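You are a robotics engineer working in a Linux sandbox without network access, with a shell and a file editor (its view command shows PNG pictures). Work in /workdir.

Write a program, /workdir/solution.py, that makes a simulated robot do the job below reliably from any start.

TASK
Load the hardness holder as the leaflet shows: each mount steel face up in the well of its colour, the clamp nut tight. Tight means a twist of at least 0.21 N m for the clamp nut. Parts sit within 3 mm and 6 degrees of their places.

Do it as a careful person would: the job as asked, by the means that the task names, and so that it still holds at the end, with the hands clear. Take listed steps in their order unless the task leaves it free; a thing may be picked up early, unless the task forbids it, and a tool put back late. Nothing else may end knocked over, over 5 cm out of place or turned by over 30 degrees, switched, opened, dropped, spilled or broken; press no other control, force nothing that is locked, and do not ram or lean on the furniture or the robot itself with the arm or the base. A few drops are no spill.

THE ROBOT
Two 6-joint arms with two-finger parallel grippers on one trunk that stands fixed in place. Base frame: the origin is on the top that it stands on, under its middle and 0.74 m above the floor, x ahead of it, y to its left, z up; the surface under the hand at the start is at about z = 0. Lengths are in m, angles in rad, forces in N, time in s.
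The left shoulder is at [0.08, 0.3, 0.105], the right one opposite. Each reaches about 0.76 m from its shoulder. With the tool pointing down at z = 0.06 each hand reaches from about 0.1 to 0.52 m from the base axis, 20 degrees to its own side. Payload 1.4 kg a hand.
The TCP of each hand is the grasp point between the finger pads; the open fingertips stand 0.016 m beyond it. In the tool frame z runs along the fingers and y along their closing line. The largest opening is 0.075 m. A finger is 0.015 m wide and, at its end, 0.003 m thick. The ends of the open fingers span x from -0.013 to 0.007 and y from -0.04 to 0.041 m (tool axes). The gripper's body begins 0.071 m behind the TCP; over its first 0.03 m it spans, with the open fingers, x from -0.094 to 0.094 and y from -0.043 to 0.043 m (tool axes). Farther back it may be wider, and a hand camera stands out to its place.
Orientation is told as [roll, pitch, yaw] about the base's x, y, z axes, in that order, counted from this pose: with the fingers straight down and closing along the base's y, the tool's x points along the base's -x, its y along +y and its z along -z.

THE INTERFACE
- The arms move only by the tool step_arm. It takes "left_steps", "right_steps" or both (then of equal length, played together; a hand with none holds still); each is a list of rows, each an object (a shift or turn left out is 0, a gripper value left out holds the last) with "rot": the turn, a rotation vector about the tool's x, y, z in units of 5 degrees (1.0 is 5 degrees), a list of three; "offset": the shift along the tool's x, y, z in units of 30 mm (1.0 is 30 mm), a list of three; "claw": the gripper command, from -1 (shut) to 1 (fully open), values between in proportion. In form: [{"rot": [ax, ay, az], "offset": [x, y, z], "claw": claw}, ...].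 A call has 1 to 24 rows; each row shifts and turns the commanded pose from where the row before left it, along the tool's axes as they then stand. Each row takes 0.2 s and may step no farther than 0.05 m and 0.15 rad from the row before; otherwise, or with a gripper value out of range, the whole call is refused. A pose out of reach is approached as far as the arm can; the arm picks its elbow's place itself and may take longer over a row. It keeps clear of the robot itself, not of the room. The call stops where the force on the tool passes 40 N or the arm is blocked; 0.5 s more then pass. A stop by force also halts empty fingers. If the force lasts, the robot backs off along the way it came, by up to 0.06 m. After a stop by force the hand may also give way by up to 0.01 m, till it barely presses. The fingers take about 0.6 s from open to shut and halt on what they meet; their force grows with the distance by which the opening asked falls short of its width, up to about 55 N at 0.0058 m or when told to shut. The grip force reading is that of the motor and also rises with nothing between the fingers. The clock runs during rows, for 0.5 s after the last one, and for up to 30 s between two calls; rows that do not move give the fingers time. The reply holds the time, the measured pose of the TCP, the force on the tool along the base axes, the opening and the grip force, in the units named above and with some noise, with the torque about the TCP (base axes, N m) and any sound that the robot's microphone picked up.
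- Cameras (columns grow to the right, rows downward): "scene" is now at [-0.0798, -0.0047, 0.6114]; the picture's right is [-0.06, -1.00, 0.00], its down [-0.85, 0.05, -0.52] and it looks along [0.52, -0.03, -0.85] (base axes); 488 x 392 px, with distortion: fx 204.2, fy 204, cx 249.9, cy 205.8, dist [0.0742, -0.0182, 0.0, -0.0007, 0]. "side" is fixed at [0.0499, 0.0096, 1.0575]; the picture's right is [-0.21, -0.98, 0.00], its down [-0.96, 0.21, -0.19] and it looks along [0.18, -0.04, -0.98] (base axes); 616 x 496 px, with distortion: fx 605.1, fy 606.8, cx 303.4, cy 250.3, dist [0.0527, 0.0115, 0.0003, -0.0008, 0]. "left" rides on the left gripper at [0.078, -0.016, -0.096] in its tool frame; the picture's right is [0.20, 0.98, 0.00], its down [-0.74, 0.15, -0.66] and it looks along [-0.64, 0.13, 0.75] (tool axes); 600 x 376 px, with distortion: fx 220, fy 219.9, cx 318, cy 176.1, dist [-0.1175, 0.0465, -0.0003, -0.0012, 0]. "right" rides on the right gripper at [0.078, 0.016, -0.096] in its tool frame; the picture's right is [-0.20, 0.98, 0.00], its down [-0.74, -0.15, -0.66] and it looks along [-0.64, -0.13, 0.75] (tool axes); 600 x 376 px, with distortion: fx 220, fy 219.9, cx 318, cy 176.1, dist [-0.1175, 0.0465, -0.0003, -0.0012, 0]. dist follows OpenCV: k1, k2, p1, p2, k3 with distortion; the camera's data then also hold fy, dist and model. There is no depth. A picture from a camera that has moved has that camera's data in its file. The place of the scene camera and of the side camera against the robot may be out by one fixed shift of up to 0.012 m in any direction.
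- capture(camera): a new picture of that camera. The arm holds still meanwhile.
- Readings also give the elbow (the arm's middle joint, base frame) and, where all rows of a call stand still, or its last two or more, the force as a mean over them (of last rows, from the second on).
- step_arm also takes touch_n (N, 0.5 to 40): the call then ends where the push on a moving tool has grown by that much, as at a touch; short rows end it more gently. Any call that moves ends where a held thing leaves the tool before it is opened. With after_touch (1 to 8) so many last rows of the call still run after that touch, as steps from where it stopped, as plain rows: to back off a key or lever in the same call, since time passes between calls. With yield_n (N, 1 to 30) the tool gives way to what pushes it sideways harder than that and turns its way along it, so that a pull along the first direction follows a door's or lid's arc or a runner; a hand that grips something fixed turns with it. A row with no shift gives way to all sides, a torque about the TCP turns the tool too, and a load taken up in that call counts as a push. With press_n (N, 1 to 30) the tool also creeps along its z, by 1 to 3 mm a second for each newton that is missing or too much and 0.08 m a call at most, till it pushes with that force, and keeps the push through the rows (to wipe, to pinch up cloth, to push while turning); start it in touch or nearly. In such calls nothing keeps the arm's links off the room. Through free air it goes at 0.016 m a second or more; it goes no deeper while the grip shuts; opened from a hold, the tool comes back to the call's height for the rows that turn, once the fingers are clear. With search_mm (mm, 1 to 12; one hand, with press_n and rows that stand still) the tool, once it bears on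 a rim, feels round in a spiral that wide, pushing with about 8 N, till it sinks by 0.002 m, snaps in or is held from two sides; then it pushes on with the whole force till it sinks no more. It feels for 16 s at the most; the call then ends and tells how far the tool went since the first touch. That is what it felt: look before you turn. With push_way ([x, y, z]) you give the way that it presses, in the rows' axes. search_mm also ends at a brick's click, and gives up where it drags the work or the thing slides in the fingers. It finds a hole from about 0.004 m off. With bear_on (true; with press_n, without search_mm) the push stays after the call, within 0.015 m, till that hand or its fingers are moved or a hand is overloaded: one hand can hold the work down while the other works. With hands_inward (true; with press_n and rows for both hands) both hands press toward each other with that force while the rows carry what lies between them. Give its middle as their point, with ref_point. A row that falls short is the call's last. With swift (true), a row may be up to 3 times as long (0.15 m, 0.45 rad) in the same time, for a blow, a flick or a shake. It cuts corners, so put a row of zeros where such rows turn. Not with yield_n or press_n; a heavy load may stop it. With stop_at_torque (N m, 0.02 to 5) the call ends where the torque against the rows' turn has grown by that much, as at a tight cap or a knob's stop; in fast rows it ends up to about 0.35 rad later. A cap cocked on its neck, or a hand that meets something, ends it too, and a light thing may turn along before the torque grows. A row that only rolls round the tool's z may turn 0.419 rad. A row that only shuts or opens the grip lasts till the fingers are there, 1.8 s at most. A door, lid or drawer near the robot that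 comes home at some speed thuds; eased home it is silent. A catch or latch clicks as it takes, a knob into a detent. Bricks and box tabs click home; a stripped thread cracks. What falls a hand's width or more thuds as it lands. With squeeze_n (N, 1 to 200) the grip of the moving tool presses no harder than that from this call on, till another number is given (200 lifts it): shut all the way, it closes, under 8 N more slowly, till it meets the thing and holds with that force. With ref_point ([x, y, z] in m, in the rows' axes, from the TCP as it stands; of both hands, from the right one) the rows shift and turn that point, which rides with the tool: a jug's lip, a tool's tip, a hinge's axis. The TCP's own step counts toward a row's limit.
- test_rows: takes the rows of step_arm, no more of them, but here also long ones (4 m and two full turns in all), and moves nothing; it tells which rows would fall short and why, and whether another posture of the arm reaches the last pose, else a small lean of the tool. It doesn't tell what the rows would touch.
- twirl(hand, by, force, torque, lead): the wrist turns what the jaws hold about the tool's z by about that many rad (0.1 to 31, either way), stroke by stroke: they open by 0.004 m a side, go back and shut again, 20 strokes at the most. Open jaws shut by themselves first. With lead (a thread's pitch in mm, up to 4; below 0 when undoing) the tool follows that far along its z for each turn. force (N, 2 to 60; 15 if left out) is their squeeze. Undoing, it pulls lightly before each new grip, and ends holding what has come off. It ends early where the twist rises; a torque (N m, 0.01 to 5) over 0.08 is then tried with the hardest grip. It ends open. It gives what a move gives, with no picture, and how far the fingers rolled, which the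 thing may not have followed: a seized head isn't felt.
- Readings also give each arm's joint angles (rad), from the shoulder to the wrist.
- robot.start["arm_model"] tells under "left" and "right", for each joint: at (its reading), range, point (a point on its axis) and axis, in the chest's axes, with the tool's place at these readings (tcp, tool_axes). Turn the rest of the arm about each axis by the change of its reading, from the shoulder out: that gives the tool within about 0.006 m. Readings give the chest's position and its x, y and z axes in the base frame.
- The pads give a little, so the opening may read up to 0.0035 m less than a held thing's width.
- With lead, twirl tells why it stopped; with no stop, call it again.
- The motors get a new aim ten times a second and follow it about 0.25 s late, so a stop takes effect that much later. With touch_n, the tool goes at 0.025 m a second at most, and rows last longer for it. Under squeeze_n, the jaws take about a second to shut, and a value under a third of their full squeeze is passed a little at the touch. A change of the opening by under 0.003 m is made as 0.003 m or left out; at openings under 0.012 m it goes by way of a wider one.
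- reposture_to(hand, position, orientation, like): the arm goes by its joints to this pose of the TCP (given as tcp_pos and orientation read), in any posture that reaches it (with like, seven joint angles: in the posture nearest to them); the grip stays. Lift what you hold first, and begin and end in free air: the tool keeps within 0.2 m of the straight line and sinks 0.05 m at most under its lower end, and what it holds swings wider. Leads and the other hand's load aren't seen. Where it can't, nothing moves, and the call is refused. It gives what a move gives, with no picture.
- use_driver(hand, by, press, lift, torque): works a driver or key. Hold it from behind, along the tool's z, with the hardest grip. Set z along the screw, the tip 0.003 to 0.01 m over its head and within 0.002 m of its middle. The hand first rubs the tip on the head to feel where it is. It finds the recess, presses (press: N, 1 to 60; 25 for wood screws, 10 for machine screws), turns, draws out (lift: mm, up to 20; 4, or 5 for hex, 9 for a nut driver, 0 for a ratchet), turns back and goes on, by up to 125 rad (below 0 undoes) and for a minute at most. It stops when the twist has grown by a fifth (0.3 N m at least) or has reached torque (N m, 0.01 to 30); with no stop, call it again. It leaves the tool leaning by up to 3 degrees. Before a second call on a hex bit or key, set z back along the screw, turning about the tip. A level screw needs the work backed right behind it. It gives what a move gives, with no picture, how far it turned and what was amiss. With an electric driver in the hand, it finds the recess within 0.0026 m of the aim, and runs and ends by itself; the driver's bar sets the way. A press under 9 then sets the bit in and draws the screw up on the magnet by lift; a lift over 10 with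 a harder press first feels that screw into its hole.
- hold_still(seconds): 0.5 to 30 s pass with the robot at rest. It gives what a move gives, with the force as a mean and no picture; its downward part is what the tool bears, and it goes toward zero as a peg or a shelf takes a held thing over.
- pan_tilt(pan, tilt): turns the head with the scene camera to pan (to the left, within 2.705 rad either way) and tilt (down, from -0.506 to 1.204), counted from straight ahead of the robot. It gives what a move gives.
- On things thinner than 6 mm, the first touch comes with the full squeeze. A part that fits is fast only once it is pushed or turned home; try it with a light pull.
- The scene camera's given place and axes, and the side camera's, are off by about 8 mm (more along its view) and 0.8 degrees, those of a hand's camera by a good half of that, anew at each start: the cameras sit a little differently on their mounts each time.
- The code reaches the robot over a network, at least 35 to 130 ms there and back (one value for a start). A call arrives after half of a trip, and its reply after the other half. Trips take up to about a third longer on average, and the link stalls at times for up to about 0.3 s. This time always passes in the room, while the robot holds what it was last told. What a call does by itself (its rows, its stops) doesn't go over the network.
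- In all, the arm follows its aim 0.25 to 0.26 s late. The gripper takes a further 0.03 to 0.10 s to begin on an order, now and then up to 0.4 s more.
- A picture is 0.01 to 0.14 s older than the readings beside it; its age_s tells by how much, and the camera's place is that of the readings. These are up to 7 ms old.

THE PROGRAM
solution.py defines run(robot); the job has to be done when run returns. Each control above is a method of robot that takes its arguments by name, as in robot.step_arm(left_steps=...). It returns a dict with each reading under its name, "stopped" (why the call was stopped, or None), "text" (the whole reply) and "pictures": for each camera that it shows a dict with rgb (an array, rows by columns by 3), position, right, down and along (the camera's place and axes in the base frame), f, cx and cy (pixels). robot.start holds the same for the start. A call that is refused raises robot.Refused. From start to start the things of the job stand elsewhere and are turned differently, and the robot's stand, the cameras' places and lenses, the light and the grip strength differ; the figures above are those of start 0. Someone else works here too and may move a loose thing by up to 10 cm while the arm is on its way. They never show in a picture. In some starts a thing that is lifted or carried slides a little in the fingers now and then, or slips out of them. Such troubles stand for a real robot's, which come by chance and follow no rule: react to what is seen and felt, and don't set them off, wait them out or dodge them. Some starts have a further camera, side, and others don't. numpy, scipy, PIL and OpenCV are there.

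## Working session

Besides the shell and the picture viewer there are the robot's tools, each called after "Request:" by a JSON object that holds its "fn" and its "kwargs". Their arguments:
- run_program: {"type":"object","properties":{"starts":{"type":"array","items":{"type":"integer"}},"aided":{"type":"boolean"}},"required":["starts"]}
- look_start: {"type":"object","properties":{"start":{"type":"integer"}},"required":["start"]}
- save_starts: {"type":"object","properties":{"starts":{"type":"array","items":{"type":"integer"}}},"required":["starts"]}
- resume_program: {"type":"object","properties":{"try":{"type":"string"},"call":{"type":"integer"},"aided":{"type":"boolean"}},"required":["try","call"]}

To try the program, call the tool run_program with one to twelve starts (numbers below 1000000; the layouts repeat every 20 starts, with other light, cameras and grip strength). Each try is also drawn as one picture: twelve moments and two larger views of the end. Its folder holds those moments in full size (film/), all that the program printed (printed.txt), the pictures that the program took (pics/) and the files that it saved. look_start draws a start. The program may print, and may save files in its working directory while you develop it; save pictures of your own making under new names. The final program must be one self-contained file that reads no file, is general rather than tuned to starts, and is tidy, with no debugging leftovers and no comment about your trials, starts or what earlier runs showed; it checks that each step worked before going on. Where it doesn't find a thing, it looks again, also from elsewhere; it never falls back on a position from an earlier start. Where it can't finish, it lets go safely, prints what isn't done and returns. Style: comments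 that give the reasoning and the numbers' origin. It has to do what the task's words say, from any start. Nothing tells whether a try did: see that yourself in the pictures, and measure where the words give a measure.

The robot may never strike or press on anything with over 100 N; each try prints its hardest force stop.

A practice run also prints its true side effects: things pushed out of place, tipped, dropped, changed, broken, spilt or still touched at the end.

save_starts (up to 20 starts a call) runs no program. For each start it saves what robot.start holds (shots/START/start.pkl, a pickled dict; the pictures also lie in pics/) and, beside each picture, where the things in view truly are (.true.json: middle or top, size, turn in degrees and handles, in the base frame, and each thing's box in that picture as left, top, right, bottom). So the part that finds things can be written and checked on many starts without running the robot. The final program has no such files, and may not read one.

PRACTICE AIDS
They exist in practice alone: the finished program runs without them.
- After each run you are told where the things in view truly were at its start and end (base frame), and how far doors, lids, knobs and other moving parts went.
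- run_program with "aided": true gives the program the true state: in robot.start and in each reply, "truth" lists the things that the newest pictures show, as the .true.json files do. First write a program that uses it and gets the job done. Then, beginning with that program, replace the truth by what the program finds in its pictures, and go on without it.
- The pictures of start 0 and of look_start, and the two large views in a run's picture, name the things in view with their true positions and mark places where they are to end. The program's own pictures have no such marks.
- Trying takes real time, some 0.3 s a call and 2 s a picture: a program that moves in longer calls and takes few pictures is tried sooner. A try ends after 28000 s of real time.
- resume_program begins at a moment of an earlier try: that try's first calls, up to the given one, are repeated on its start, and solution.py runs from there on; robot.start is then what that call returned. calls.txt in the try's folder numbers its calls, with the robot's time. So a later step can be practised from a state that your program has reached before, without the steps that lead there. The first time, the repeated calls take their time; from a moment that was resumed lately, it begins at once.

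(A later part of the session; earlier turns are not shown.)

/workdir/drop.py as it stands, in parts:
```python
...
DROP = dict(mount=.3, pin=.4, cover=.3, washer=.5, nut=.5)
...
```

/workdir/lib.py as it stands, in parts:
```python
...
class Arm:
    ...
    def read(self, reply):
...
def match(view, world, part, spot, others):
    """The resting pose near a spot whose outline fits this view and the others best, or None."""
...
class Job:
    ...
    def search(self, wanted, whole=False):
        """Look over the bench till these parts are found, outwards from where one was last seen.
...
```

Request:
{"fn": "run_program", "kwargs": {"starts": [100,101,102,106,107,109,110,113,115,118], "aided": true}}

```text
start 100: the program ran to its end; ended at 1126 s after 704 calls; force stops 0; side effects: none; picture: runs/021_start100/film.png
truly, at the start (base frame, m): polished mount middle [0.421, -0.131, 0.02], turned 106.0 degrees; polished mount middle [0.219, -0.259, 0.02], turned 145.0 degrees; polished mount middle [0.157, -0.147, 0.01], turned -159.0 degrees; polished mount middle [0.202, -0.32, 0.02], turned 124.0 degrees; polished mount middle [0.286, 0.025, 0.02], turned 101.0 degrees; polished mount middle [0.197, 0.249, 0.01], turned 99.0 degrees; guide pin middle [0.321, 0.213, 0.027], turned 22.0 degrees; guide pin middle [0.178, -0.067, 0.017], turned -10.0 degrees; window cover middle [0.355, -0.305, 0.02], turned -90.0 degrees; clamp washer middle [0.23, 0.165, 0.02], turned -90.0 degrees; clamp nut middle [0.333, 0.169, 0.018], turned -64.0 degrees; blue t-shirt middle [0.312, 0.372, 0.043], its own corners (two of the hem, then the upper outer ends) [[0.32, 0.278, 0.003], [0.294, 0.382, 0.002], [0.442, 0.292, 0.012], [0.253, 0.303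, 0.001]], the middle of its top edge [0.344, 0.482, 0.005], 12% lying open; grey kit board middle [0.315, -0.1, 0.011], turned -90.0 degrees; holder base middle [0.28, -0.1, 0.045], turned -90.0 degrees; hardness holder leaflet middle [0.571, -0.051, 0.133], turned -90.0 degrees; yellow duster middle [0.267, -0.589, 0.018], its own corners [[0.304, -0.517, 0.001], [0.345, -0.631, 0.001], [0.293, -0.664, 0.016], [0.185, -0.599, 0.001]], 23% lying open
truly, at the end (base frame, m): polished mount middle [0.28, -0.154, 0.032], turned -90.0 degrees; polished mount middle [0.327, -0.127, 0.032], turned -90.0 degrees; polished mount middle [0.326, -0.073, 0.032], turned -93.0 degrees; polished mount middle [0.28, -0.046, 0.032], turned -91.0 degrees; polished mount middle [0.233, -0.073, 0.032], turned -89.0 degrees; polished mount middle [0.234, -0.127, 0.032], turned -89.0 degrees; guide pin middle [0.214, -0.1, 0.039], turned -158.0 degrees; guide pin middle [0.346, -0.1, 0.039], turned 111.0 degrees; window cover middle [0.329, -0.184, 0.042], turned -86.0 degrees; clamp washer middle [0.23, 0.165, 0.02], turned -90.0 degrees; clamp nut middle [0.333, 0.169, 0.018], turned -64.0 degrees; blue t-shirt middle [0.312, 0.372, 0.043], its own corners (two of the hem, then the upper outer ends) [[0.32, 0.278, 0.003], [0.294, 0.382, 0.002], [0.442, 0.292, 0.012], [0.253, 0.303, 0.001]], the middle of its top edge [0.344, 0.482, 0.005], 12% lying open; yellow duster middle [0.267, -0.589, 0.018], its own corners [[0.304, -0.517, 0.001], [0.345, -0.631, 0.001], [0.293, -0.664, 0.016], [0.185, -0.599, 0.001]], 23% lying open; holder base middle [0.28, -0.1, 0.045], turned -90.0 degrees; grey kit board middle [0.315, -0.1, 0.011], turned -90.0 degrees
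Stopped: the window cover was not found.
Not done: the window cover is not in its place; the washer is not in its place; the clamp nut is not in its place; the clamp nut is not tight.
calls 704 clock 1125.8 real 1683

start 101: the program ran to its end; ended at 1171 s after 715 calls; force stops 0; side effects: none; picture: runs/021_start101/film.png
truly, at the start (base frame, m): polished mount middle [0.42, 0.12, 0.02], turned -92.0 degrees; polished mount middle [0.406, -0.109, 0.02], turned 147.0 degrees; polished mount middle [0.303, 0.126, 0.02], turned 96.0 degrees; polished mount middle [0.15, -0.326, 0.01], turned -62.0 degrees; polished mount middle [0.156, -0.061, 0.01], turned 89.0 degrees; polished mount middle [0.229, 0.103, 0.02], turned -44.0 degrees; guide pin middle [0.198, 0.216, 0.027], turned 175.0 degrees; guide pin middle [0.168, 0.226, 0.017], turned 124.0 degrees; window cover middle [0.314, -0.395, 0.02], turned -126.0 degrees; clamp washer middle [0.23, 0.165, 0.02], turned -90.0 degrees; clamp nut middle [0.364, 0.178, 0.018], turned 95.0 degrees; blue t-shirt middle [0.312, 0.372, 0.044], its own corners (two of the hem, then the upper outer ends) [[0.32, 0.278, 0.003], [0.294, 0.382, 0.002], [0.441, 0.291, 0.012], [0.253, 0.303, 0.001]], the middle of its top edge [0.344, 0.482, 0.005], 12% lying open; hardness holder leaflet middle [0.581, -0.14, 0.133], turned -89.0 degrees; grey kit board middle [0.315, -0.1, 0.011], turned -90.0 degrees; holder base middle [0.28, -0.1, 0.045], turned -90.0 degrees; yellow duster middle [0.267, -0.589, 0.018], its own corners [[0.304, -0.517, 0.001], [0.345, -0.631, 0.001], [0.293, -0.664, 0.016], [0.185, -0.599, 0.001]], 23% lying open
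truly, at the end (base frame, m): polished mount middle [0.28, -0.154, 0.032], turned -89.0 degrees; polished mount middle [0.327, -0.127, 0.032], turned -91.0 degrees; polished mount middle [0.327, -0.073, 0.032], turned -90.0 degrees; polished mount middle [0.28, -0.045, 0.032], turned -91.0 degrees; polished mount middle [0.234, -0.073, 0.032], turned -89.0 degrees; polished mount middle [0.234, -0.127, 0.032], turned -89.0 degrees; guide pin middle [0.346, -0.1, 0.039], turned -21.0 degrees; guide pin middle [0.214, -0.1, 0.039], turned -52.0 degrees; window cover middle [0.315, -0.192, 0.042], turned -73.0 degrees; clamp washer middle [0.23, 0.165, 0.02], turned -90.0 degrees; clamp nut middle [0.364, 0.178, 0.018], turned 95.0 degrees; blue t-shirt middle [0.312, 0.372, 0.044], its own corners (two of the hem, then the upper outer ends) [[0.32, 0.278, 0.003], [0.294, 0.382, 0.002], [0.441, 0.291, 0.012], [0.253, 0.303, 0.001]], the middle of its top edge [0.344, 0.482, 0.005], 12% lying open; yellow duster middle [0.267, -0.589, 0.018], its own corners [[0.304, -0.517, 0.001], [0.345, -0.631, 0.001], [0.293, -0.664, 0.016], [0.185, -0.599, 0.001]], 23% lying open; holder base middle [0.28, -0.1, 0.045], turned -90.0 degrees; grey kit board middle [0.315, -0.1, 0.011], turned -90.0 degrees; hardness holder leaflet middle [0.581, -0.14, 0.133], turned -89.0 degrees
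Stopped: the window cover was not found.
Not done: the window cover is not in its place; the washer is not in its place; the clamp nut is not in its place; the clamp nut is not tight.
calls 715 clock 1171.4 real 1671

start 102: the program ran to its end; ended at 358 s after 288 calls; force stops 0; side effects: none; picture: runs/021_start102/film.png
truly, at the start (base frame, m): polished mount middle [0.401, -0.037, 0.02], turned 89.0 degrees; polished mount middle [0.235, -0.229, 0.02], turned -86.0 degrees; polished mount middle [0.162, 0.213, 0.015], turned -86.0 degrees; polished mount middle [0.246, -0.379, 0.02], turned -100.0 degrees; polished mount middle [0.408, -0.177, 0.02], turned 153.0 degrees; polished mount middle [0.214, 0.053, 0.02], turned 70.0 degrees; guide pin middle [0.231, 0.114, 0.027], turned 30.0 degrees; guide pin middle [0.306, 0.243, 0.017], turned 84.0 degrees; window cover middle [0.355, -0.305, 0.02], turned -90.0 degrees; clamp washer middle [0.23, 0.165, 0.02], turned -90.0 degrees; clamp nut middle [0.421, 0.125, 0.018], turned -168.0 degrees; blue t-shirt middle [0.312, 0.372, 0.044], its own corners (two of the hem, then the upper outer ends) [[0.32, 0.278, 0.003], [0.294, 0.382, 0.002], [0.441, 0.291, 0.012], [0.253, 0.303, 0.001]], the middle of its top edge [0.344, 0.482, 0.005], 12% lying open; hardness holder leaflet middle [0.573, -0.144, 0.133], turned -86.0 degrees; grey kit board middle [0.315, -0.1, 0.011], turned -90.0 degrees; holder base middle [0.28, -0.1, 0.045], turned -90.0 degrees; yellow duster middle [0.267, -0.589, 0.018], its own corners [[0.304, -0.517, 0.001], [0.345, -0.631, 0.001], [0.293, -0.664, 0.016], [0.185, -0.599, 0.001]], 23% lying open
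truly, at the end (base frame, m): polished mount middle [0.28, -0.154, 0.032], turned -92.0 degrees; polished mount middle [0.326, -0.127, 0.032], turned -89.0 degrees; polished mount middle [0.11, 0.285, 0.01], turned 139.0 degrees; polished mount middle [0.279, -0.046, 0.032], turned -91.0 degrees; polished mount middle [0.233, -0.073, 0.032], turned -90.0 degrees; polished mount middle [0.233, -0.127, 0.032], turned -90.0 degrees; guide pin middle [0.231, 0.114, 0.027], turned 30.0 degrees; guide pin middle [0.306, 0.243, 0.017], turned 84.0 degrees; window cover middle [0.355, -0.305, 0.02], turned -90.0 degrees; clamp washer middle [0.23, 0.165, 0.02], turned -90.0 degrees; clamp nut middle [0.421, 0.125, 0.018], turned -168.0 degrees; blue t-shirt middle [0.312, 0.372, 0.044], its own corners (two of the hem, then the upper outer ends) [[0.32, 0.278, 0.003], [0.294, 0.382, 0.002], [0.441, 0.291, 0.012], [0.253, 0.303, 0.001]], the middle of its top edge [0.344, 0.482, 0.005], 12% lying open; yellow duster middle [0.267, -0.589, 0.018], its own corners [[0.304, -0.517, 0.001], [0.345, -0.631, 0.001], [0.293, -0.664, 0.016], [0.185, -0.599, 0.001]], 23% lying open; holder base middle [0.28, -0.1, 0.045], turned -90.0 degrees; grey kit board middle [0.315, -0.1, 0.011], turned -90.0 degrees; hardness holder leaflet middle [0.573, -0.144, 0.133], turned -86.0 degrees
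Stopped: there is no way to take the green mount.
Not done: the green mount is not in its place; the first guide pin is not in its place; the second guide pin is not in its place; the window cover is not in its place; the washer is not in its place; the clamp nut is not in its place; the clamp nut is not tight.
calls 288 clock 357.5 real 651

start 106: the program ran to its end; ended at 853 s after 566 calls; force stops 0; side effects: none; picture: runs/021_start106/film.png
truly, at the start (base frame, m): polished mount middle [0.321, 0.076, 0.02], turned -17.0 degrees; polished mount middle [0.208, -0.231, 0.02], turned -3.0 degrees; polished mount middle [0.174, 0.192, 0.015], turned -67.0 degrees; polished mount middle [0.156, -0.33, 0.01], turned -105.0 degrees; polished mount middle [0.283, 0.244, 0.015], turned -74.0 degrees; polished mount middle [0.396, 0.208, 0.02], turned 3.0 degrees; guide pin middle [0.359, 0.182, 0.027], turned -8.0 degrees; guide pin middle [0.391, -0.172, 0.027], turned 64.0 degrees; window cover middle [0.355, -0.305, 0.02], turned -90.0 degrees; clamp washer middle [0.23, 0.165, 0.02], turned -90.0 degrees; clamp nut middle [0.418, -0.005, 0.018], turned 176.0 degrees; blue t-shirt middle [0.312, 0.372, 0.044], its own corners (two of the hem, then the upper outer ends) [[0.32, 0.278, 0.003], [0.294, 0.382, 0.002], [0.441, 0.291, 0.012], [0.253, 0.303, 0.001]], the middle of its top edge [0.344, 0.482, 0.005], 12% lying open; grey kit board middle [0.315, -0.1, 0.011], turned -90.0 degrees; holder base middle [0.28, -0.1, 0.045], turned -90.0 degrees; hardness holder leaflet middle [0.566, -0.056, 0.133], turned -90.0 degrees; yellow duster middle [0.267, -0.589, 0.018], its own corners [[0.304, -0.517, 0.001], [0.345, -0.631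, 0.001], [0.293, -0.664, 0.016], [0.185, -0.599, 0.001]], 23% lying open
truly, at the end (base frame, m): polished mount middle [0.28, -0.154, 0.032], turned -90.0 degrees; polished mount middle [0.327, -0.128, 0.032], turned -95.0 degrees; polished mount middle [0.327, -0.073, 0.032], turned -89.0 degrees; polished mount middle [0.28, -0.046, 0.032], turned -89.0 degrees; polished mount middle [0.233, -0.073, 0.032], turned -90.0 degrees; polished mount middle [0.234, -0.127, 0.032], turned -90.0 degrees; guide pin middle [0.214, -0.1, 0.039], turned -98.0 degrees; guide pin middle [0.464, -0.097, 0.006], turned 0.0 degrees; window cover middle [0.355, -0.305, 0.02], turned -90.0 degrees; clamp washer middle [0.23, 0.165, 0.02], turned -90.0 degrees; clamp nut middle [0.418, -0.005, 0.018], turned 176.0 degrees; blue t-shirt middle [0.312, 0.372, 0.044], its own corners (two of the hem, then the upper outer ends) [[0.32, 0.278, 0.003], [0.294, 0.382, 0.002], [0.441, 0.291, 0.012], [0.253, 0.303, 0.001]], the middle of its top edge [0.344, 0.482, 0.005], 12% lying open; yellow duster middle [0.267, -0.589, 0.018], its own corners [[0.304, -0.517, 0.001], [0.345, -0.631, 0.001], [0.293, -0.664, 0.016], [0.185, -0.599, 0.001]], 23% lying open; holder base middle [0.28, -0.1, 0.045], turned -90.0 degrees; grey kit board middle [0.315, -0.1, 0.011], turned -90.0 degrees
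Stopped: there is no way to take the first guide pin.
Not done: the first guide pin is not in its place; the window cover is not in its place; the washer is not in its place; the clamp nut is not in its place; the clamp nut is not tight.
calls 566 clock 853.1 real 1513

start 107: the program ran to its end; ended at 948 s after 612 calls; force stops 0; side effects: none; picture: runs/021_start107/film.png
truly, at the start (base frame, m): polished mount middle [0.367, 0.191, 0.02], turned -41.0 degrees; polished mount middle [0.213, -0.229, 0.02], turned -28.0 degrees; polished mount middle [0.293, 0.243, 0.015], turned 32.0 degrees; polished mount middle [0.193, -0.342, 0.02], turned -13.0 degrees; polished mount middle [0.159, 0.207, 0.01], turned -62.0 degrees; polished mount middle [0.404, -0.16, 0.02], turned 155.0 degrees; guide pin middle [0.304, 0.096, 0.027], turned 117.0 degrees; guide pin middle [0.23, 0.063, 0.027], turned -117.0 degrees; window cover middle [0.348, -0.323, 0.02], turned -84.0 degrees; clamp washer middle [0.23, 0.165, 0.02], turned -90.0 degrees; clamp nut middle [0.161, -0.021, 0.008], turned -72.0 degrees; blue t-shirt middle [0.312, 0.372, 0.044], its own corners (two of the hem, then the upper outer ends) [[0.32, 0.278, 0.003], [0.294, 0.382, 0.002], [0.441, 0.291, 0.012], [0.253, 0.303, 0.001]], the middle of its top edge [0.344, 0.482, 0.005], 12% lying open; grey kit board middle [0.315, -0.1, 0.011], turned -90.0 degrees; holder base middle [0.28, -0.1, 0.045], turned -90.0 degrees; hardness holder leaflet middle [0.582, -0.058, 0.133], turned -92.0 degrees; yellow duster middle [0.267, -0.589, 0.018], its own corners [[0.304, -0.517, 0.001], [0.345, -0.631, 0.001], [0.293, -0.664, 0.016], [0.185, -0.599, 0.001]], 23% lying open
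truly, at the end (base frame, m): polished mount middle [0.279, -0.154, 0.032], turned -90.0 degrees; polished mount middle [0.327, -0.127, 0.032], turned -89.0 degrees; polished mount middle [0.327, -0.073, 0.032], turned -90.0 degrees; polished mount middle [0.28, -0.046, 0.032], turned -88.0 degrees; polished mount middle [0.233, -0.074, 0.032], turned -90.0 degrees; polished mount middle [0.233, -0.127, 0.032], turned -90.0 degrees; guide pin middle [0.214, -0.1, 0.039], turned 116.0 degrees; guide pin middle [0.346, -0.1, 0.039], turned 18.0 degrees; window cover middle [0.28, -0.101, 0.052], turned -90.0 degrees; clamp washer middle [0.279, -0.101, 0.064], turned -91.0 degrees; clamp nut middle [0.28, -0.1, 0.074], turned -94.0 degrees; blue t-shirt middle [0.313, 0.372, 0.043], its own corners (two of the hem, then the upper outer ends) [[0.32, 0.278, 0.003], [0.294, 0.382, 0.002], [0.442, 0.292, 0.012], [0.253, 0.303, 0.001]], the middle of its top edge [0.344, 0.482, 0.005], 12% lying open; yellow duster middle [0.267, -0.589, 0.018], its own corners [[0.304, -0.517, 0.001], [0.345, -0.631, 0.001], [0.293, -0.664, 0.016], [0.185, -0.599, 0.001]], 23% lying open; holder base middle [0.28, -0.1, 0.045], turned -90.0 degrees; grey kit board middle [0.315, -0.1, 0.011], turned -90.0 degrees
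The holder is loaded and tight.
calls 612 clock 947.7 real 2250

start 109: the program ran to its end; ended at 977 s after 649 calls; force stops 0; side effects: none; picture: runs/021_start109/film.png
truly, at the start (base frame, m): polished mount middle [0.412, 0.13, 0.02], turned 4.0 degrees; polished mount middle [0.206, -0.294, 0.02], turned 162.0 degrees; polished mount middle [0.316, 0.315, 0.02], turned 81.0 degrees; polished mount middle [0.146, -0.069, 0.01], turned 34.0 degrees; polished mount middle [0.134, 0.079, 0.01], turned -100.0 degrees; polished mount middle [0.268, 0.311, 0.02], turned 91.0 degrees; guide pin middle [0.171, 0.0, 0.017], turned -140.0 degrees; guide pin middle [0.421, 0.039, 0.027], turned 170.0 degrees; window cover middle [0.345, -0.287, 0.02], turned 96.0 degrees; clamp washer middle [0.23, 0.265, 0.02], turned -90.0 degrees; clamp nut middle [0.408, 0.273, 0.018], turned -52.0 degrees; blue t-shirt middle [0.312, 0.472, 0.044], its own corners (two of the hem, then the upper outer ends) [[0.32, 0.378, 0.003], [0.294, 0.482, 0.002], [0.441, 0.391, 0.012], [0.253, 0.403, 0.001]], the middle of its top edge [0.344, 0.582, 0.005], 12% lying open; yellow duster middle [0.267, -0.489, 0.018], its own corners [[0.304, -0.417, 0.001], [0.345, -0.531, 0.001], [0.293, -0.564, 0.016], [0.185, -0.499, 0.001]], 23% lying open; grey kit board middle [0.315, 0.0, 0.011], turned -90.0 degrees; hardness holder leaflet middle [0.586, 0.021, 0.133], turned -93.0 degrees; holder base middle [0.28, 0.0, 0.045], turned -90.0 degrees
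truly, at the end (base frame, m): polished mount middle [0.28, -0.053, 0.032], turned -89.0 degrees; polished mount middle [0.327, -0.027, 0.032], turned -89.0 degrees; polished mount middle [0.327, 0.027, 0.032], turned -90.0 degrees; polished mount middle [0.28, 0.055, 0.032], turned -90.0 degrees; polished mount middle [0.233, 0.027, 0.032], turned -90.0 degrees; polished mount middle [0.233, -0.027, 0.032], turned -89.0 degrees; guide pin middle [0.214, 0.0, 0.039], turned -139.0 degrees; guide pin middle [0.346, 0.0, 0.039], turned -54.0 degrees; window cover middle [0.279, 0.0, 0.052], turned 90.0 degrees; clamp washer middle [0.28, 0.001, 0.064], turned -105.0 degrees; clamp nut middle [0.28, 0.0, 0.074], turned -143.0 degrees; blue t-shirt middle [0.312, 0.472, 0.044], its own corners (two of the hem, then the upper outer ends) [[0.32, 0.378, 0.003], [0.294, 0.482, 0.002], [0.441, 0.391, 0.012], [0.253, 0.403, 0.001]], the middle of its top edge [0.344, 0.582, 0.005], 12% lying open; yellow duster middle [0.267, -0.489, 0.018], its own corners [[0.304, -0.417, 0.001], [0.345, -0.531, 0.001], [0.293, -0.564, 0.016], [0.185, -0.499, 0.001]], 23% lying open
The holder is loaded and tight.
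calls 649 clock 977.3 real 2170

start 110: the program ran to its end; ended at 1017 s after 647 calls; force stops 0; side effects: none; picture: runs/021_start110/film.png
truly, at the start (base frame, m): polished mount middle [0.395, 0.242, 0.02], turned 58.0 degrees; polished mount middle [0.21, -0.186, 0.02], turned -86.0 degrees; polished mount middle [0.338, 0.149, 0.02], turned 159.0 degrees; polished mount middle [0.414, -0.094, 0.02], turned -124.0 degrees; polished mount middle [0.133, 0.12, 0.01], turned -50.0 degrees; polished mount middle [0.212, 0.346, 0.01], turned -10.0 degrees; guide pin middle [0.179, 0.026, 0.017], turned 153.0 degrees; guide pin middle [0.326, 0.23, 0.027], turned 149.0 degrees; window cover middle [0.349, -0.222, 0.02], turned -177.0 degrees; clamp washer middle [0.23, 0.265, 0.02], turned -90.0 degrees; clamp nut middle [0.201, 0.146, 0.018], turned 5.0 degrees; blue t-shirt middle [0.312, 0.472, 0.044], its own corners (two of the hem, then the upper outer ends) [[0.32, 0.378, 0.003], [0.294, 0.482, 0.002], [0.441, 0.391, 0.012], [0.253, 0.403, 0.001]], the middle of its top edge [0.344, 0.582, 0.005], 12% lying open; yellow duster middle [0.267, -0.489, 0.018], its own corners [[0.304, -0.417, 0.001], [0.345, -0.531, 0.001], [0.293, -0.564, 0.016], [0.185, -0.499, 0.001]], 23% lying open; grey kit board middle [0.315, 0.0, 0.011], turned -90.0 degrees; hardness holder leaflet middle [0.564, 0.012, 0.133], turned -86.0 degrees; holder base middle [0.28, 0.0, 0.045], turned -90.0 degrees
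truly, at the end (base frame, m): polished mount middle [0.28, -0.053, 0.032], turned -94.0 degrees; polished mount middle [0.327, -0.027, 0.032], turned -90.0 degrees; polished mount middle [0.326, 0.028, 0.032], turned -90.0 degrees; polished mount middle [0.279, 0.054, 0.032], turned -90.0 degrees; polished mount middle [0.233, 0.028, 0.032], turned -90.0 degrees; polished mount middle [0.233, -0.027, 0.032], turned -89.0 degrees; guide pin middle [0.346, 0.0, 0.039], turned 107.0 degrees; guide pin middle [0.214, 0.0, 0.039], turned -47.0 degrees; window cover middle [0.279, 0.0, 0.052], turned -90.0 degrees; clamp washer middle [0.28, 0.0, 0.064], turned 136.0 degrees; clamp nut middle [0.28, 0.0, 0.074], turned -74.0 degrees; blue t-shirt middle [0.312, 0.472, 0.044], its own corners (two of the hem, then the upper outer ends) [[0.32, 0.378, 0.003], [0.294, 0.482, 0.002], [0.441, 0.391, 0.012], [0.253, 0.403, 0.001]], the middle of its top edge [0.344, 0.582, 0.005], 12% lying open; yellow duster middle [0.267, -0.489, 0.018], its own corners [[0.304, -0.417, 0.001], [0.345, -0.531, 0.001], [0.293, -0.564, 0.016], [0.185, -0.499, 0.001]], 23% lying open
The holder is loaded and tight.
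calls 647 clock 1016.5 real 2159

start 113: the program ran to its end; ended at 664 s after 473 calls; force stops 0; side effects: none; picture: runs/021_start113/film.png
truly, at the start (base frame, m): polished mount middle [0.169, 0.09, 0.01], turned -15.0 degrees; polished mount middle [0.174, -0.265, 0.015], turned 46.0 degrees; polished mount middle [0.42, 0.257, 0.02], turned -138.0 degrees; polished mount middle [0.25, -0.118, 0.02], turned 62.0 degrees; polished mount middle [0.415, 0.159, 0.02], turned -7.0 degrees; polished mount middle [0.202, 0.327, 0.02], turned -68.0 degrees; guide pin middle [0.295, 0.173, 0.027], turned 72.0 degrees; guide pin middle [0.342, 0.311, 0.027], turned 85.0 degrees; window cover middle [0.351, -0.242, 0.02], turned -172.0 degrees; clamp washer middle [0.23, 0.265, 0.02], turned -90.0 degrees; clamp nut middle [0.317, 0.249, 0.018], turned 61.0 degrees; blue t-shirt middle [0.312, 0.472, 0.044], its own corners (two of the hem, then the upper outer ends) [[0.32, 0.378, 0.003], [0.294, 0.482, 0.002], [0.441, 0.391, 0.012], [0.253, 0.403, 0.001]], the middle of its top edge [0.344, 0.582, 0.005], 12% lying open; yellow duster middle [0.267, -0.489, 0.018], its own corners [[0.304, -0.417, 0.001], [0.345, -0.531, 0.001], [0.293, -0.564, 0.016], [0.185, -0.499, 0.001]], 23% lying open; grey kit board middle [0.315, 0.0, 0.011], turned -90.0 degrees; holder base middle [0.28, 0.0, 0.045], turned -90.0 degrees; hardness holder leaflet middle [0.588, 0.01, 0.133], turned -93.0 degrees
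truly, at the end (base frame, m): polished mount middle [0.281, -0.054, 0.032], turned -92.0 degrees; polished mount middle [0.327, -0.027, 0.032], turned -88.0 degrees; polished mount middle [0.327, 0.027, 0.032], turned -92.0 degrees; polished mount middle [0.28, 0.054, 0.032], turned -93.0 degrees; polished mount middle [0.233, 0.027, 0.032], turned -89.0 degrees; polished mount middle [0.234, -0.027, 0.032], turned -89.0 degrees; guide pin middle [0.346, 0.0, 0.039], turned 40.0 degrees; guide pin middle [0.214, 0.0, 0.039], turned -79.0 degrees; window cover middle [0.28, 0.0, 0.052], turned 90.0 degrees; clamp washer middle [0.28, 0.0, 0.064], turned 68.0 degrees; clamp nut middle [0.367, 0.116, 0.027], turned -177.0 degrees; blue t-shirt middle [0.312, 0.472, 0.044], its own corners (two of the hem, then the upper outer ends) [[0.32, 0.378, 0.003], [0.294, 0.482, 0.002], [0.441, 0.391, 0.012], [0.253, 0.403, 0.001]], the middle of its top edge [0.344, 0.582, 0.005], 12% lying open; yellow duster middle [0.267, -0.489, 0.018], its own corners [[0.304, -0.417, 0.001], [0.345, -0.531, 0.001], [0.293, -0.564, 0.016], [0.185, -0.499, 0.001]], 23% lying open
Stopped: there is no way to take the clamp nut.
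Not done: the clamp nut is not in its place; the clamp nut is not tight.
calls 473 clock 663.8 real 1165

start 115: the program ran to its end; ended at 1269 s after 830 calls; force stops 0; side effects: none; picture: runs/021_start115/film.png
truly, at the start (base frame, m): polished mount middle [0.395, 0.18, 0.02], turned -176.0 degrees; polished mount middle [0.416, 0.008, 0.02], turned 161.0 degrees; polished mount middle [0.133, 0.069, 0.01], turned 180.0 degrees; polished mount middle [0.137, -0.068, 0.01], turned -139.0 degrees; polished mount middle [0.194, 0.345, 0.01], turned -151.0 degrees; polished mount middle [0.299, 0.296, 0.02], turned -51.0 degrees; guide pin middle [0.33, 0.338, 0.017], turned 148.0 degrees; guide pin middle [0.398, 0.243, 0.027], turned -157.0 degrees; window cover middle [0.333, -0.282, 0.02], turned -22.0 degrees; clamp washer middle [0.23, 0.265, 0.02], turned -90.0 degrees; clamp nut middle [0.165, -0.012, 0.008], turned -96.0 degrees; blue t-shirt middle [0.312, 0.472, 0.044], its own corners (two of the hem, then the upper outer ends) [[0.32, 0.378, 0.003], [0.294, 0.482, 0.002], [0.441, 0.391, 0.012], [0.253, 0.403, 0.001]], the middle of its top edge [0.344, 0.582, 0.005], 12% lying open; yellow duster middle [0.267, -0.489, 0.018], its own corners [[0.304, -0.417, 0.001], [0.345, -0.531, 0.001], [0.293, -0.564, 0.016], [0.185, -0.499, 0.001]], 23% lying open; hardness holder leaflet middle [0.589, -0.06, 0.133], turned -91.0 degrees; grey kit board middle [0.315, 0.0, 0.011], turned -90.0 degrees; holder base middle [0.28, 0.0, 0.045], turned -90.0 degrees
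truly, at the end (base frame, m): polished mount middle [0.28, -0.054, 0.032], turned -90.0 degrees; polished mount middle [0.327, -0.027, 0.032], turned -89.0 degrees; polished mount middle [0.327, 0.028, 0.032], turned -91.0 degrees; polished mount middle [0.281, 0.054, 0.032], turned -90.0 degrees; polished mount middle [0.234, 0.027, 0.032], turned -87.0 degrees; polished mount middle [0.233, -0.027, 0.032], turned -88.0 degrees; guide pin middle [0.214, 0.002, 0.036], turned -49.0 degrees; guide pin middle [0.346, 0.0, 0.039], turned 129.0 degrees; window cover middle [0.28, 0.0, 0.052], turned 90.0 degrees; clamp washer middle [0.28, 0.001, 0.064], turned 19.0 degrees; clamp nut middle [0.28, 0.0, 0.074], turned 136.0 degrees; blue t-shirt middle [0.312, 0.472, 0.044], its own corners (two of the hem, then the upper outer ends) [[0.32, 0.378, 0.003], [0.294, 0.482, 0.002], [0.441, 0.391, 0.012], [0.253, 0.403, 0.001]], the middle of its top edge [0.344, 0.582, 0.005], 12% lying open; yellow duster middle [0.267, -0.489, 0.018], its own corners [[0.304, -0.417, 0.001], [0.345, -0.531, 0.001], [0.293, -0.564, 0.016], [0.185, -0.499, 0.001]], 23% lying open
The holder is loaded and tight.
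calls 830 clock 1269.1 real 2634

start 118: the program ran to its end; ended at 903 s after 548 calls; force stops 0; side effects: none; picture: runs/021_start118/film.png
truly, at the start (base frame, m): polished mount middle [0.351, 0.201, 0.02], turned 96.0 degrees; polished mount middle [0.414, -0.047, 0.02], turned 138.0 degrees; polished mount middle [0.244, -0.331, 0.02], turned -72.0 degrees; polished mount middle [0.32, 0.112, 0.02], turned 162.0 degrees; polished mount middle [0.404, 0.075, 0.02], turned -89.0 degrees; guide pin middle [0.204, 0.253, 0.017], turned 120.0 degrees; guide pin middle [0.286, 0.201, 0.027], turned 6.0 degrees; window cover middle [0.355, -0.305, 0.02], turned -90.0 degrees; clamp washer middle [0.23, 0.165, 0.02], turned -90.0 degrees; clamp nut middle [0.277, 0.034, 0.018], turned -98.0 degrees; blue t-shirt middle [0.312, 0.372, 0.044], its own corners (two of the hem, then the upper outer ends) [[0.32, 0.278, 0.003], [0.294, 0.382, 0.002], [0.441, 0.291, 0.012], [0.253, 0.303, 0.001]], the middle of its top edge [0.344, 0.482, 0.005], 12% lying open; grey kit board middle [0.315, -0.1, 0.011], turned -90.0 degrees; holder base middle [0.28, -0.1, 0.045], turned -90.0 degrees; hardness holder leaflet middle [0.562, -0.098, 0.133], turned -89.0 degrees; yellow duster middle [0.267, -0.589, 0.018], its own corners [[0.304, -0.517, 0.001], [0.345, -0.631, 0.001], [0.293, -0.664, 0.016], [0.185, -0.599, 0.001]], 23% lying open
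truly, at the end (base frame, m): polished mount middle [0.281, -0.154, 0.032], turned -89.0 degrees; polished mount middle [0.327, -0.127, 0.032], turned -92.0 degrees; polished mount middle [0.326, -0.073, 0.032], turned -90.0 degrees; polished mount middle [0.281, -0.046, 0.032], turned -89.0 degrees; polished mount middle [0.234, -0.073, 0.032], turned -90.0 degrees; polished mount middle [0.233, -0.127, 0.032], turned -89.0 degrees; guide pin middle [0.214, -0.1, 0.039], turned 0.0 degrees; guide pin middle [0.346, -0.1, 0.039], turned -25.0 degrees; window cover middle [0.28, -0.101, 0.052], turned -90.0 degrees; clamp washer middle [0.28, -0.1, 0.064], turned 105.0 degrees; clamp nut middle [0.28, -0.1, 0.074], turned 118.0 degrees; blue t-shirt middle [0.312, 0.372, 0.044], its own corners (two of the hem, then the upper outer ends) [[0.32, 0.278, 0.003], [0.294, 0.382, 0.002], [0.441, 0.291, 0.012], [0.253, 0.303, 0.001]], the middle of its top edge [0.344, 0.482, 0.005], 12% lying open; yellow duster middle [0.267, -0.589, 0.018], its own corners [[0.304, -0.517, 0.001], [0.345, -0.631, 0.001], [0.293, -0.664, 0.016], [0.185, -0.599, 0.001]], 23% lying open; holder base middle [0.28, -0.1, 0.045], turned -90.0 degrees; grey kit board middle [0.315, -0.1, 0.011], turned -90.0 degrees; hardness holder leaflet middle [0.562, -0.098, 0.133], turned -89.0 degrees
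The holder is loaded and tight.
calls 548 clock 902.7 real 1840
```

```bash
cd /workdir; cat > t38.py <<'E'
import sys,glob,re
for f in sorted(glob.glob(f'runs/{sys.argv[1]}_*/out.txt')):
    L=open(f).read().split('\n');print('==',f[9:17])
    for i,l in enumerate(L):
        if ' DROP ' in l:
            name=l.split()[2];n0=int(l.split()[0])
            found=next((x for x in L[i+1:] if re.match(r'\d+ (plan|SEATED) '+name,x)),'never')
            seated=next((x.split()[0] for x in L[i+1:] if re.match(r'\d+ SEATED '+name,x)),'NEVER')
            t=re.search(r'true\([^)]*\)',found)
            print('  ',n0,name,re.search(r'\(([^)]*) T',l)[1],'->',found.split()[0],re.search(r'\([^)]*\)',found)[0] if found!='never' else '',t and t[0],'seated',seated)
E
python3 t38.py 021; grep -c STUCK runs/021_*/out.txt | tr '\n' ' '
```

```text
== start100
   93 yellow 5.5 126.0 49.2 -> 102 (-27.7 129.7 20.0 T180 y0) true(-28 129 20 T180 y112) seated 189
   442 window 78.0 -207.6 48.1 -> never  None seated NEVER
== start101
   215 blue -133.2 -228.1 3.2 -> 224 (-126.8 -238.4 10.0 T0 y28) true(-122 -237 10 T0 y27) seated 283
   338 second -110.9 324.2 47.5 -> 345 (-136.1 -30.6 6.0 T90 y-2) true(-135 -31 6 T90 y-2) seated 403
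   418 window 31.8 -296.8 43.5 -> never  None seated NEVER
== start102
   52 blue -34.9 -277.3 48.0 -> 59 (3.0 42.9 40.0 T0 y0) true(3 43 40 T0 y-2) seated 85
   218 green -118.3 313.2 45.3 -> 226 (-169.8 384.5 10.0 T0 y-131) true(-170 385 10 T0 y-131) seated NEVER
== start106
   103 red -72.9 -131.2 19.9 -> 110 (-70.5 -130.9 20.0 T0 y84) true(-71 -130 20 T0 y87) seated 149
   259 yellow -53.6 189.9 29.4 -> 263 (-50.3 190.4 20.0 T0 y128) true(-50 190 20 T0 y127) seated 306
   351 first 110.7 -72.2 53.9 -> 358 (105.5 -59.1 27.0 T0 y0) true(106 -58 27 T0 y156) seated NEVER
== start107
   128 red -65.8 -129.0 51.5 -> 135 (53.9 -49.0 40.0 T0 y4) true(54 -49 40 T0 y4) seated 167
   271 green 13.3 128.3 20.2 -> 278 (13.9 129.3 20.0 T0 y34) true(14 130 20 T0 y34) seated 304
   431 washer -49.7 263.9 20.2 -> 438 (-50.1 265.8 20.0 T0 y0) true(-50 266 20 T0 y0) seated 467
== start109
   220 red 47.4 -29.1 46.1 -> 231 (47.4 -28.8 32.0 T0 y11) true(47 -28 32 T0 y11) seated 263
   391 washer -48.6 265.7 52.2 -> 404 (-14.8 226.5 12.0 T0 y0) true(-15 226 12 T0 y-66) seated 431
   459 clamp 130.3 272.9 17.4 -> 466 (126.9 272.6 18.0 T0 y0) true(127 272 18 T0 y46) seated 498
== start110
   140 green 57.6 150.1 45.0 -> 147 (46.9 52.7 45.0 T90 y-48) true(47 53 45 T90 y-48) seated 216
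   439 washer -1.2 1.3 86.3 -> 444 (0.2 -0.2 64.0 T0 y0) true(0 -1 64 T0 y-134) seated 444
   455 clamp -78.6 145.6 46.4 -> 468 (-25.9 58.4 55.0 T0 y0) true(-26 58 55 T0 y36) seated 505
== start113
   48 green 47.2 27.1 47.1 -> 59 (46.7 27.1 32.0 T0 y0) true(47 27 32 T0 y0) seated 102
   370 window 1.1 -0.7 94.8 -> 375 (-0.1 -0.7 52.3 T0 y-0) true(0 0 52 T0 y-180) seated 375
   421 clamp 37.3 249.4 51.4 -> 434 (4.1 52.2 55.3 T0 y0) true(6 52 54 T25 y27) seated NEVER
== start115
   110 black 116.6 180.1 49.2 -> 142 (-10.8 -50.6 40.0 T0 y0) true(-17 -57 40 T0 y-6) seated 210
   226 green 43.3 24.1 51.6 -> 233 (46.9 27.2 40.0 T0 y-0) true(47 27 32 T0 y-2) seated 264
   605 washer -50.0 267.7 49.4 -> 619 (14.1 55.1 48.9 T0 y0) true(14 55 49 T0 y-156) seated 650
   663 clamp -115.3 -11.2 38.8 -> 676 (-68.1 -10.7 57.7 T13 y-100) true(-68 -12 55 T0 y-46) seated 715
== start118
   42 blue -36.7 -233.0 20.0 -> 49 (-30.0 -234.6 20.0 T0 y18) true(-30 -234 20 T0 y18) seated 80
   235 green 134.9 51.8 20.0 -> 242 (134.1 52.4 20.0 T0 y-131) true(134 53 20 T0 y-131) seated 267
runs/021_start100/out.txt:0 runs/021_start101/out.txt:0 runs/021_start102/out.txt:0 runs/021_start106/out.txt:4 runs/021_start107/out.txt:0 runs/021_start109/out.txt:0 runs/021_start110/out.txt:0 runs/021_start113/out.txt:1 runs/021_start115/out.txt:0 runs/021_start118/out.txt:0 
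```

```bash
cd /workdir && ls && wc -l src/*.py && cat build.sh && ls runs | tail -30
```

```text
__pycache__
build.sh
dev_res.py
devlog.py
drop.py
ds.py
e10.py
e11.py
e2.py
e3.py
e4.py
e5.py
e6.py
e7.py
e8.py
e9.py
empty.py
explib.py
fing0.py
fing1.py
geo1.py
geo10.py
geo2.py
geo3.py
geo4.py
geo5.py
geo6.py
geo7.py
geo8.py
geo9.py
kin.py
kin0.py
lib.py
mock.py
mont.py
p1.py
p2.py
p3.py
p4.py
p5.py
p6.py
p7.py
p8.py
p9.py
pics
replay.py
rerun.py
res.py
runs
sh.py
shots
show.py
solution.py
src
src_v1
src_v2
src_v3
st.py
start0
t1.py
t10.py
t11.py
t12.py
t13.py
t14.py
t15.py
t16.py
t17.py
t18.py
t19.py
t2.py
t20.py
t21.py
t22.py
t23.py
t24.py
t25.py
t26.py
t27.py
t28.py
t29.py
t3.py
t30.py
t31.py
t32.py
t33.py
t34.py
t35.py
t36.py
t37.py
t38.py
t4.py
t5.py
t6.py
t7.py
t8.py
t9.py
v
vis0.py
vs.py
   135 src/a_geom.py
   133 src/b_vision.py
   252 src/c_world.py
   420 src/d_arm.py
   158 src/e_track.py
   281 src/f_find.py
   250 src/g_plan.py
   648 src/h_job.py
    11 src/w_run.py
  2288 total
#!/bin/bash
# build.sh [dev file]: joins src into solution.py; with no dev file, the clean program
cd /workdir; cat src/[a-w]_*.py > lib.py
if [ -n "$1" ]; then cat lib.py devlog.py $1 > solution.py; else grep -v '#D$' lib.py > solution.py; fi; python3 -m py_compile solution.py
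019_start63
019_start66
019_start67
019_start68
019_start69
019_start70
019_start72
019_start73
019_start76
020_start83
020_start84
020_start85
020_start90
020_start91
020_start92
020_start94
020_start96
020_start97
020_start98
020_start99
021_start100
021_start101
021_start102
021_start106
021_start107
021_start109
021_start110
021_start113
021_start115
021_start118
```

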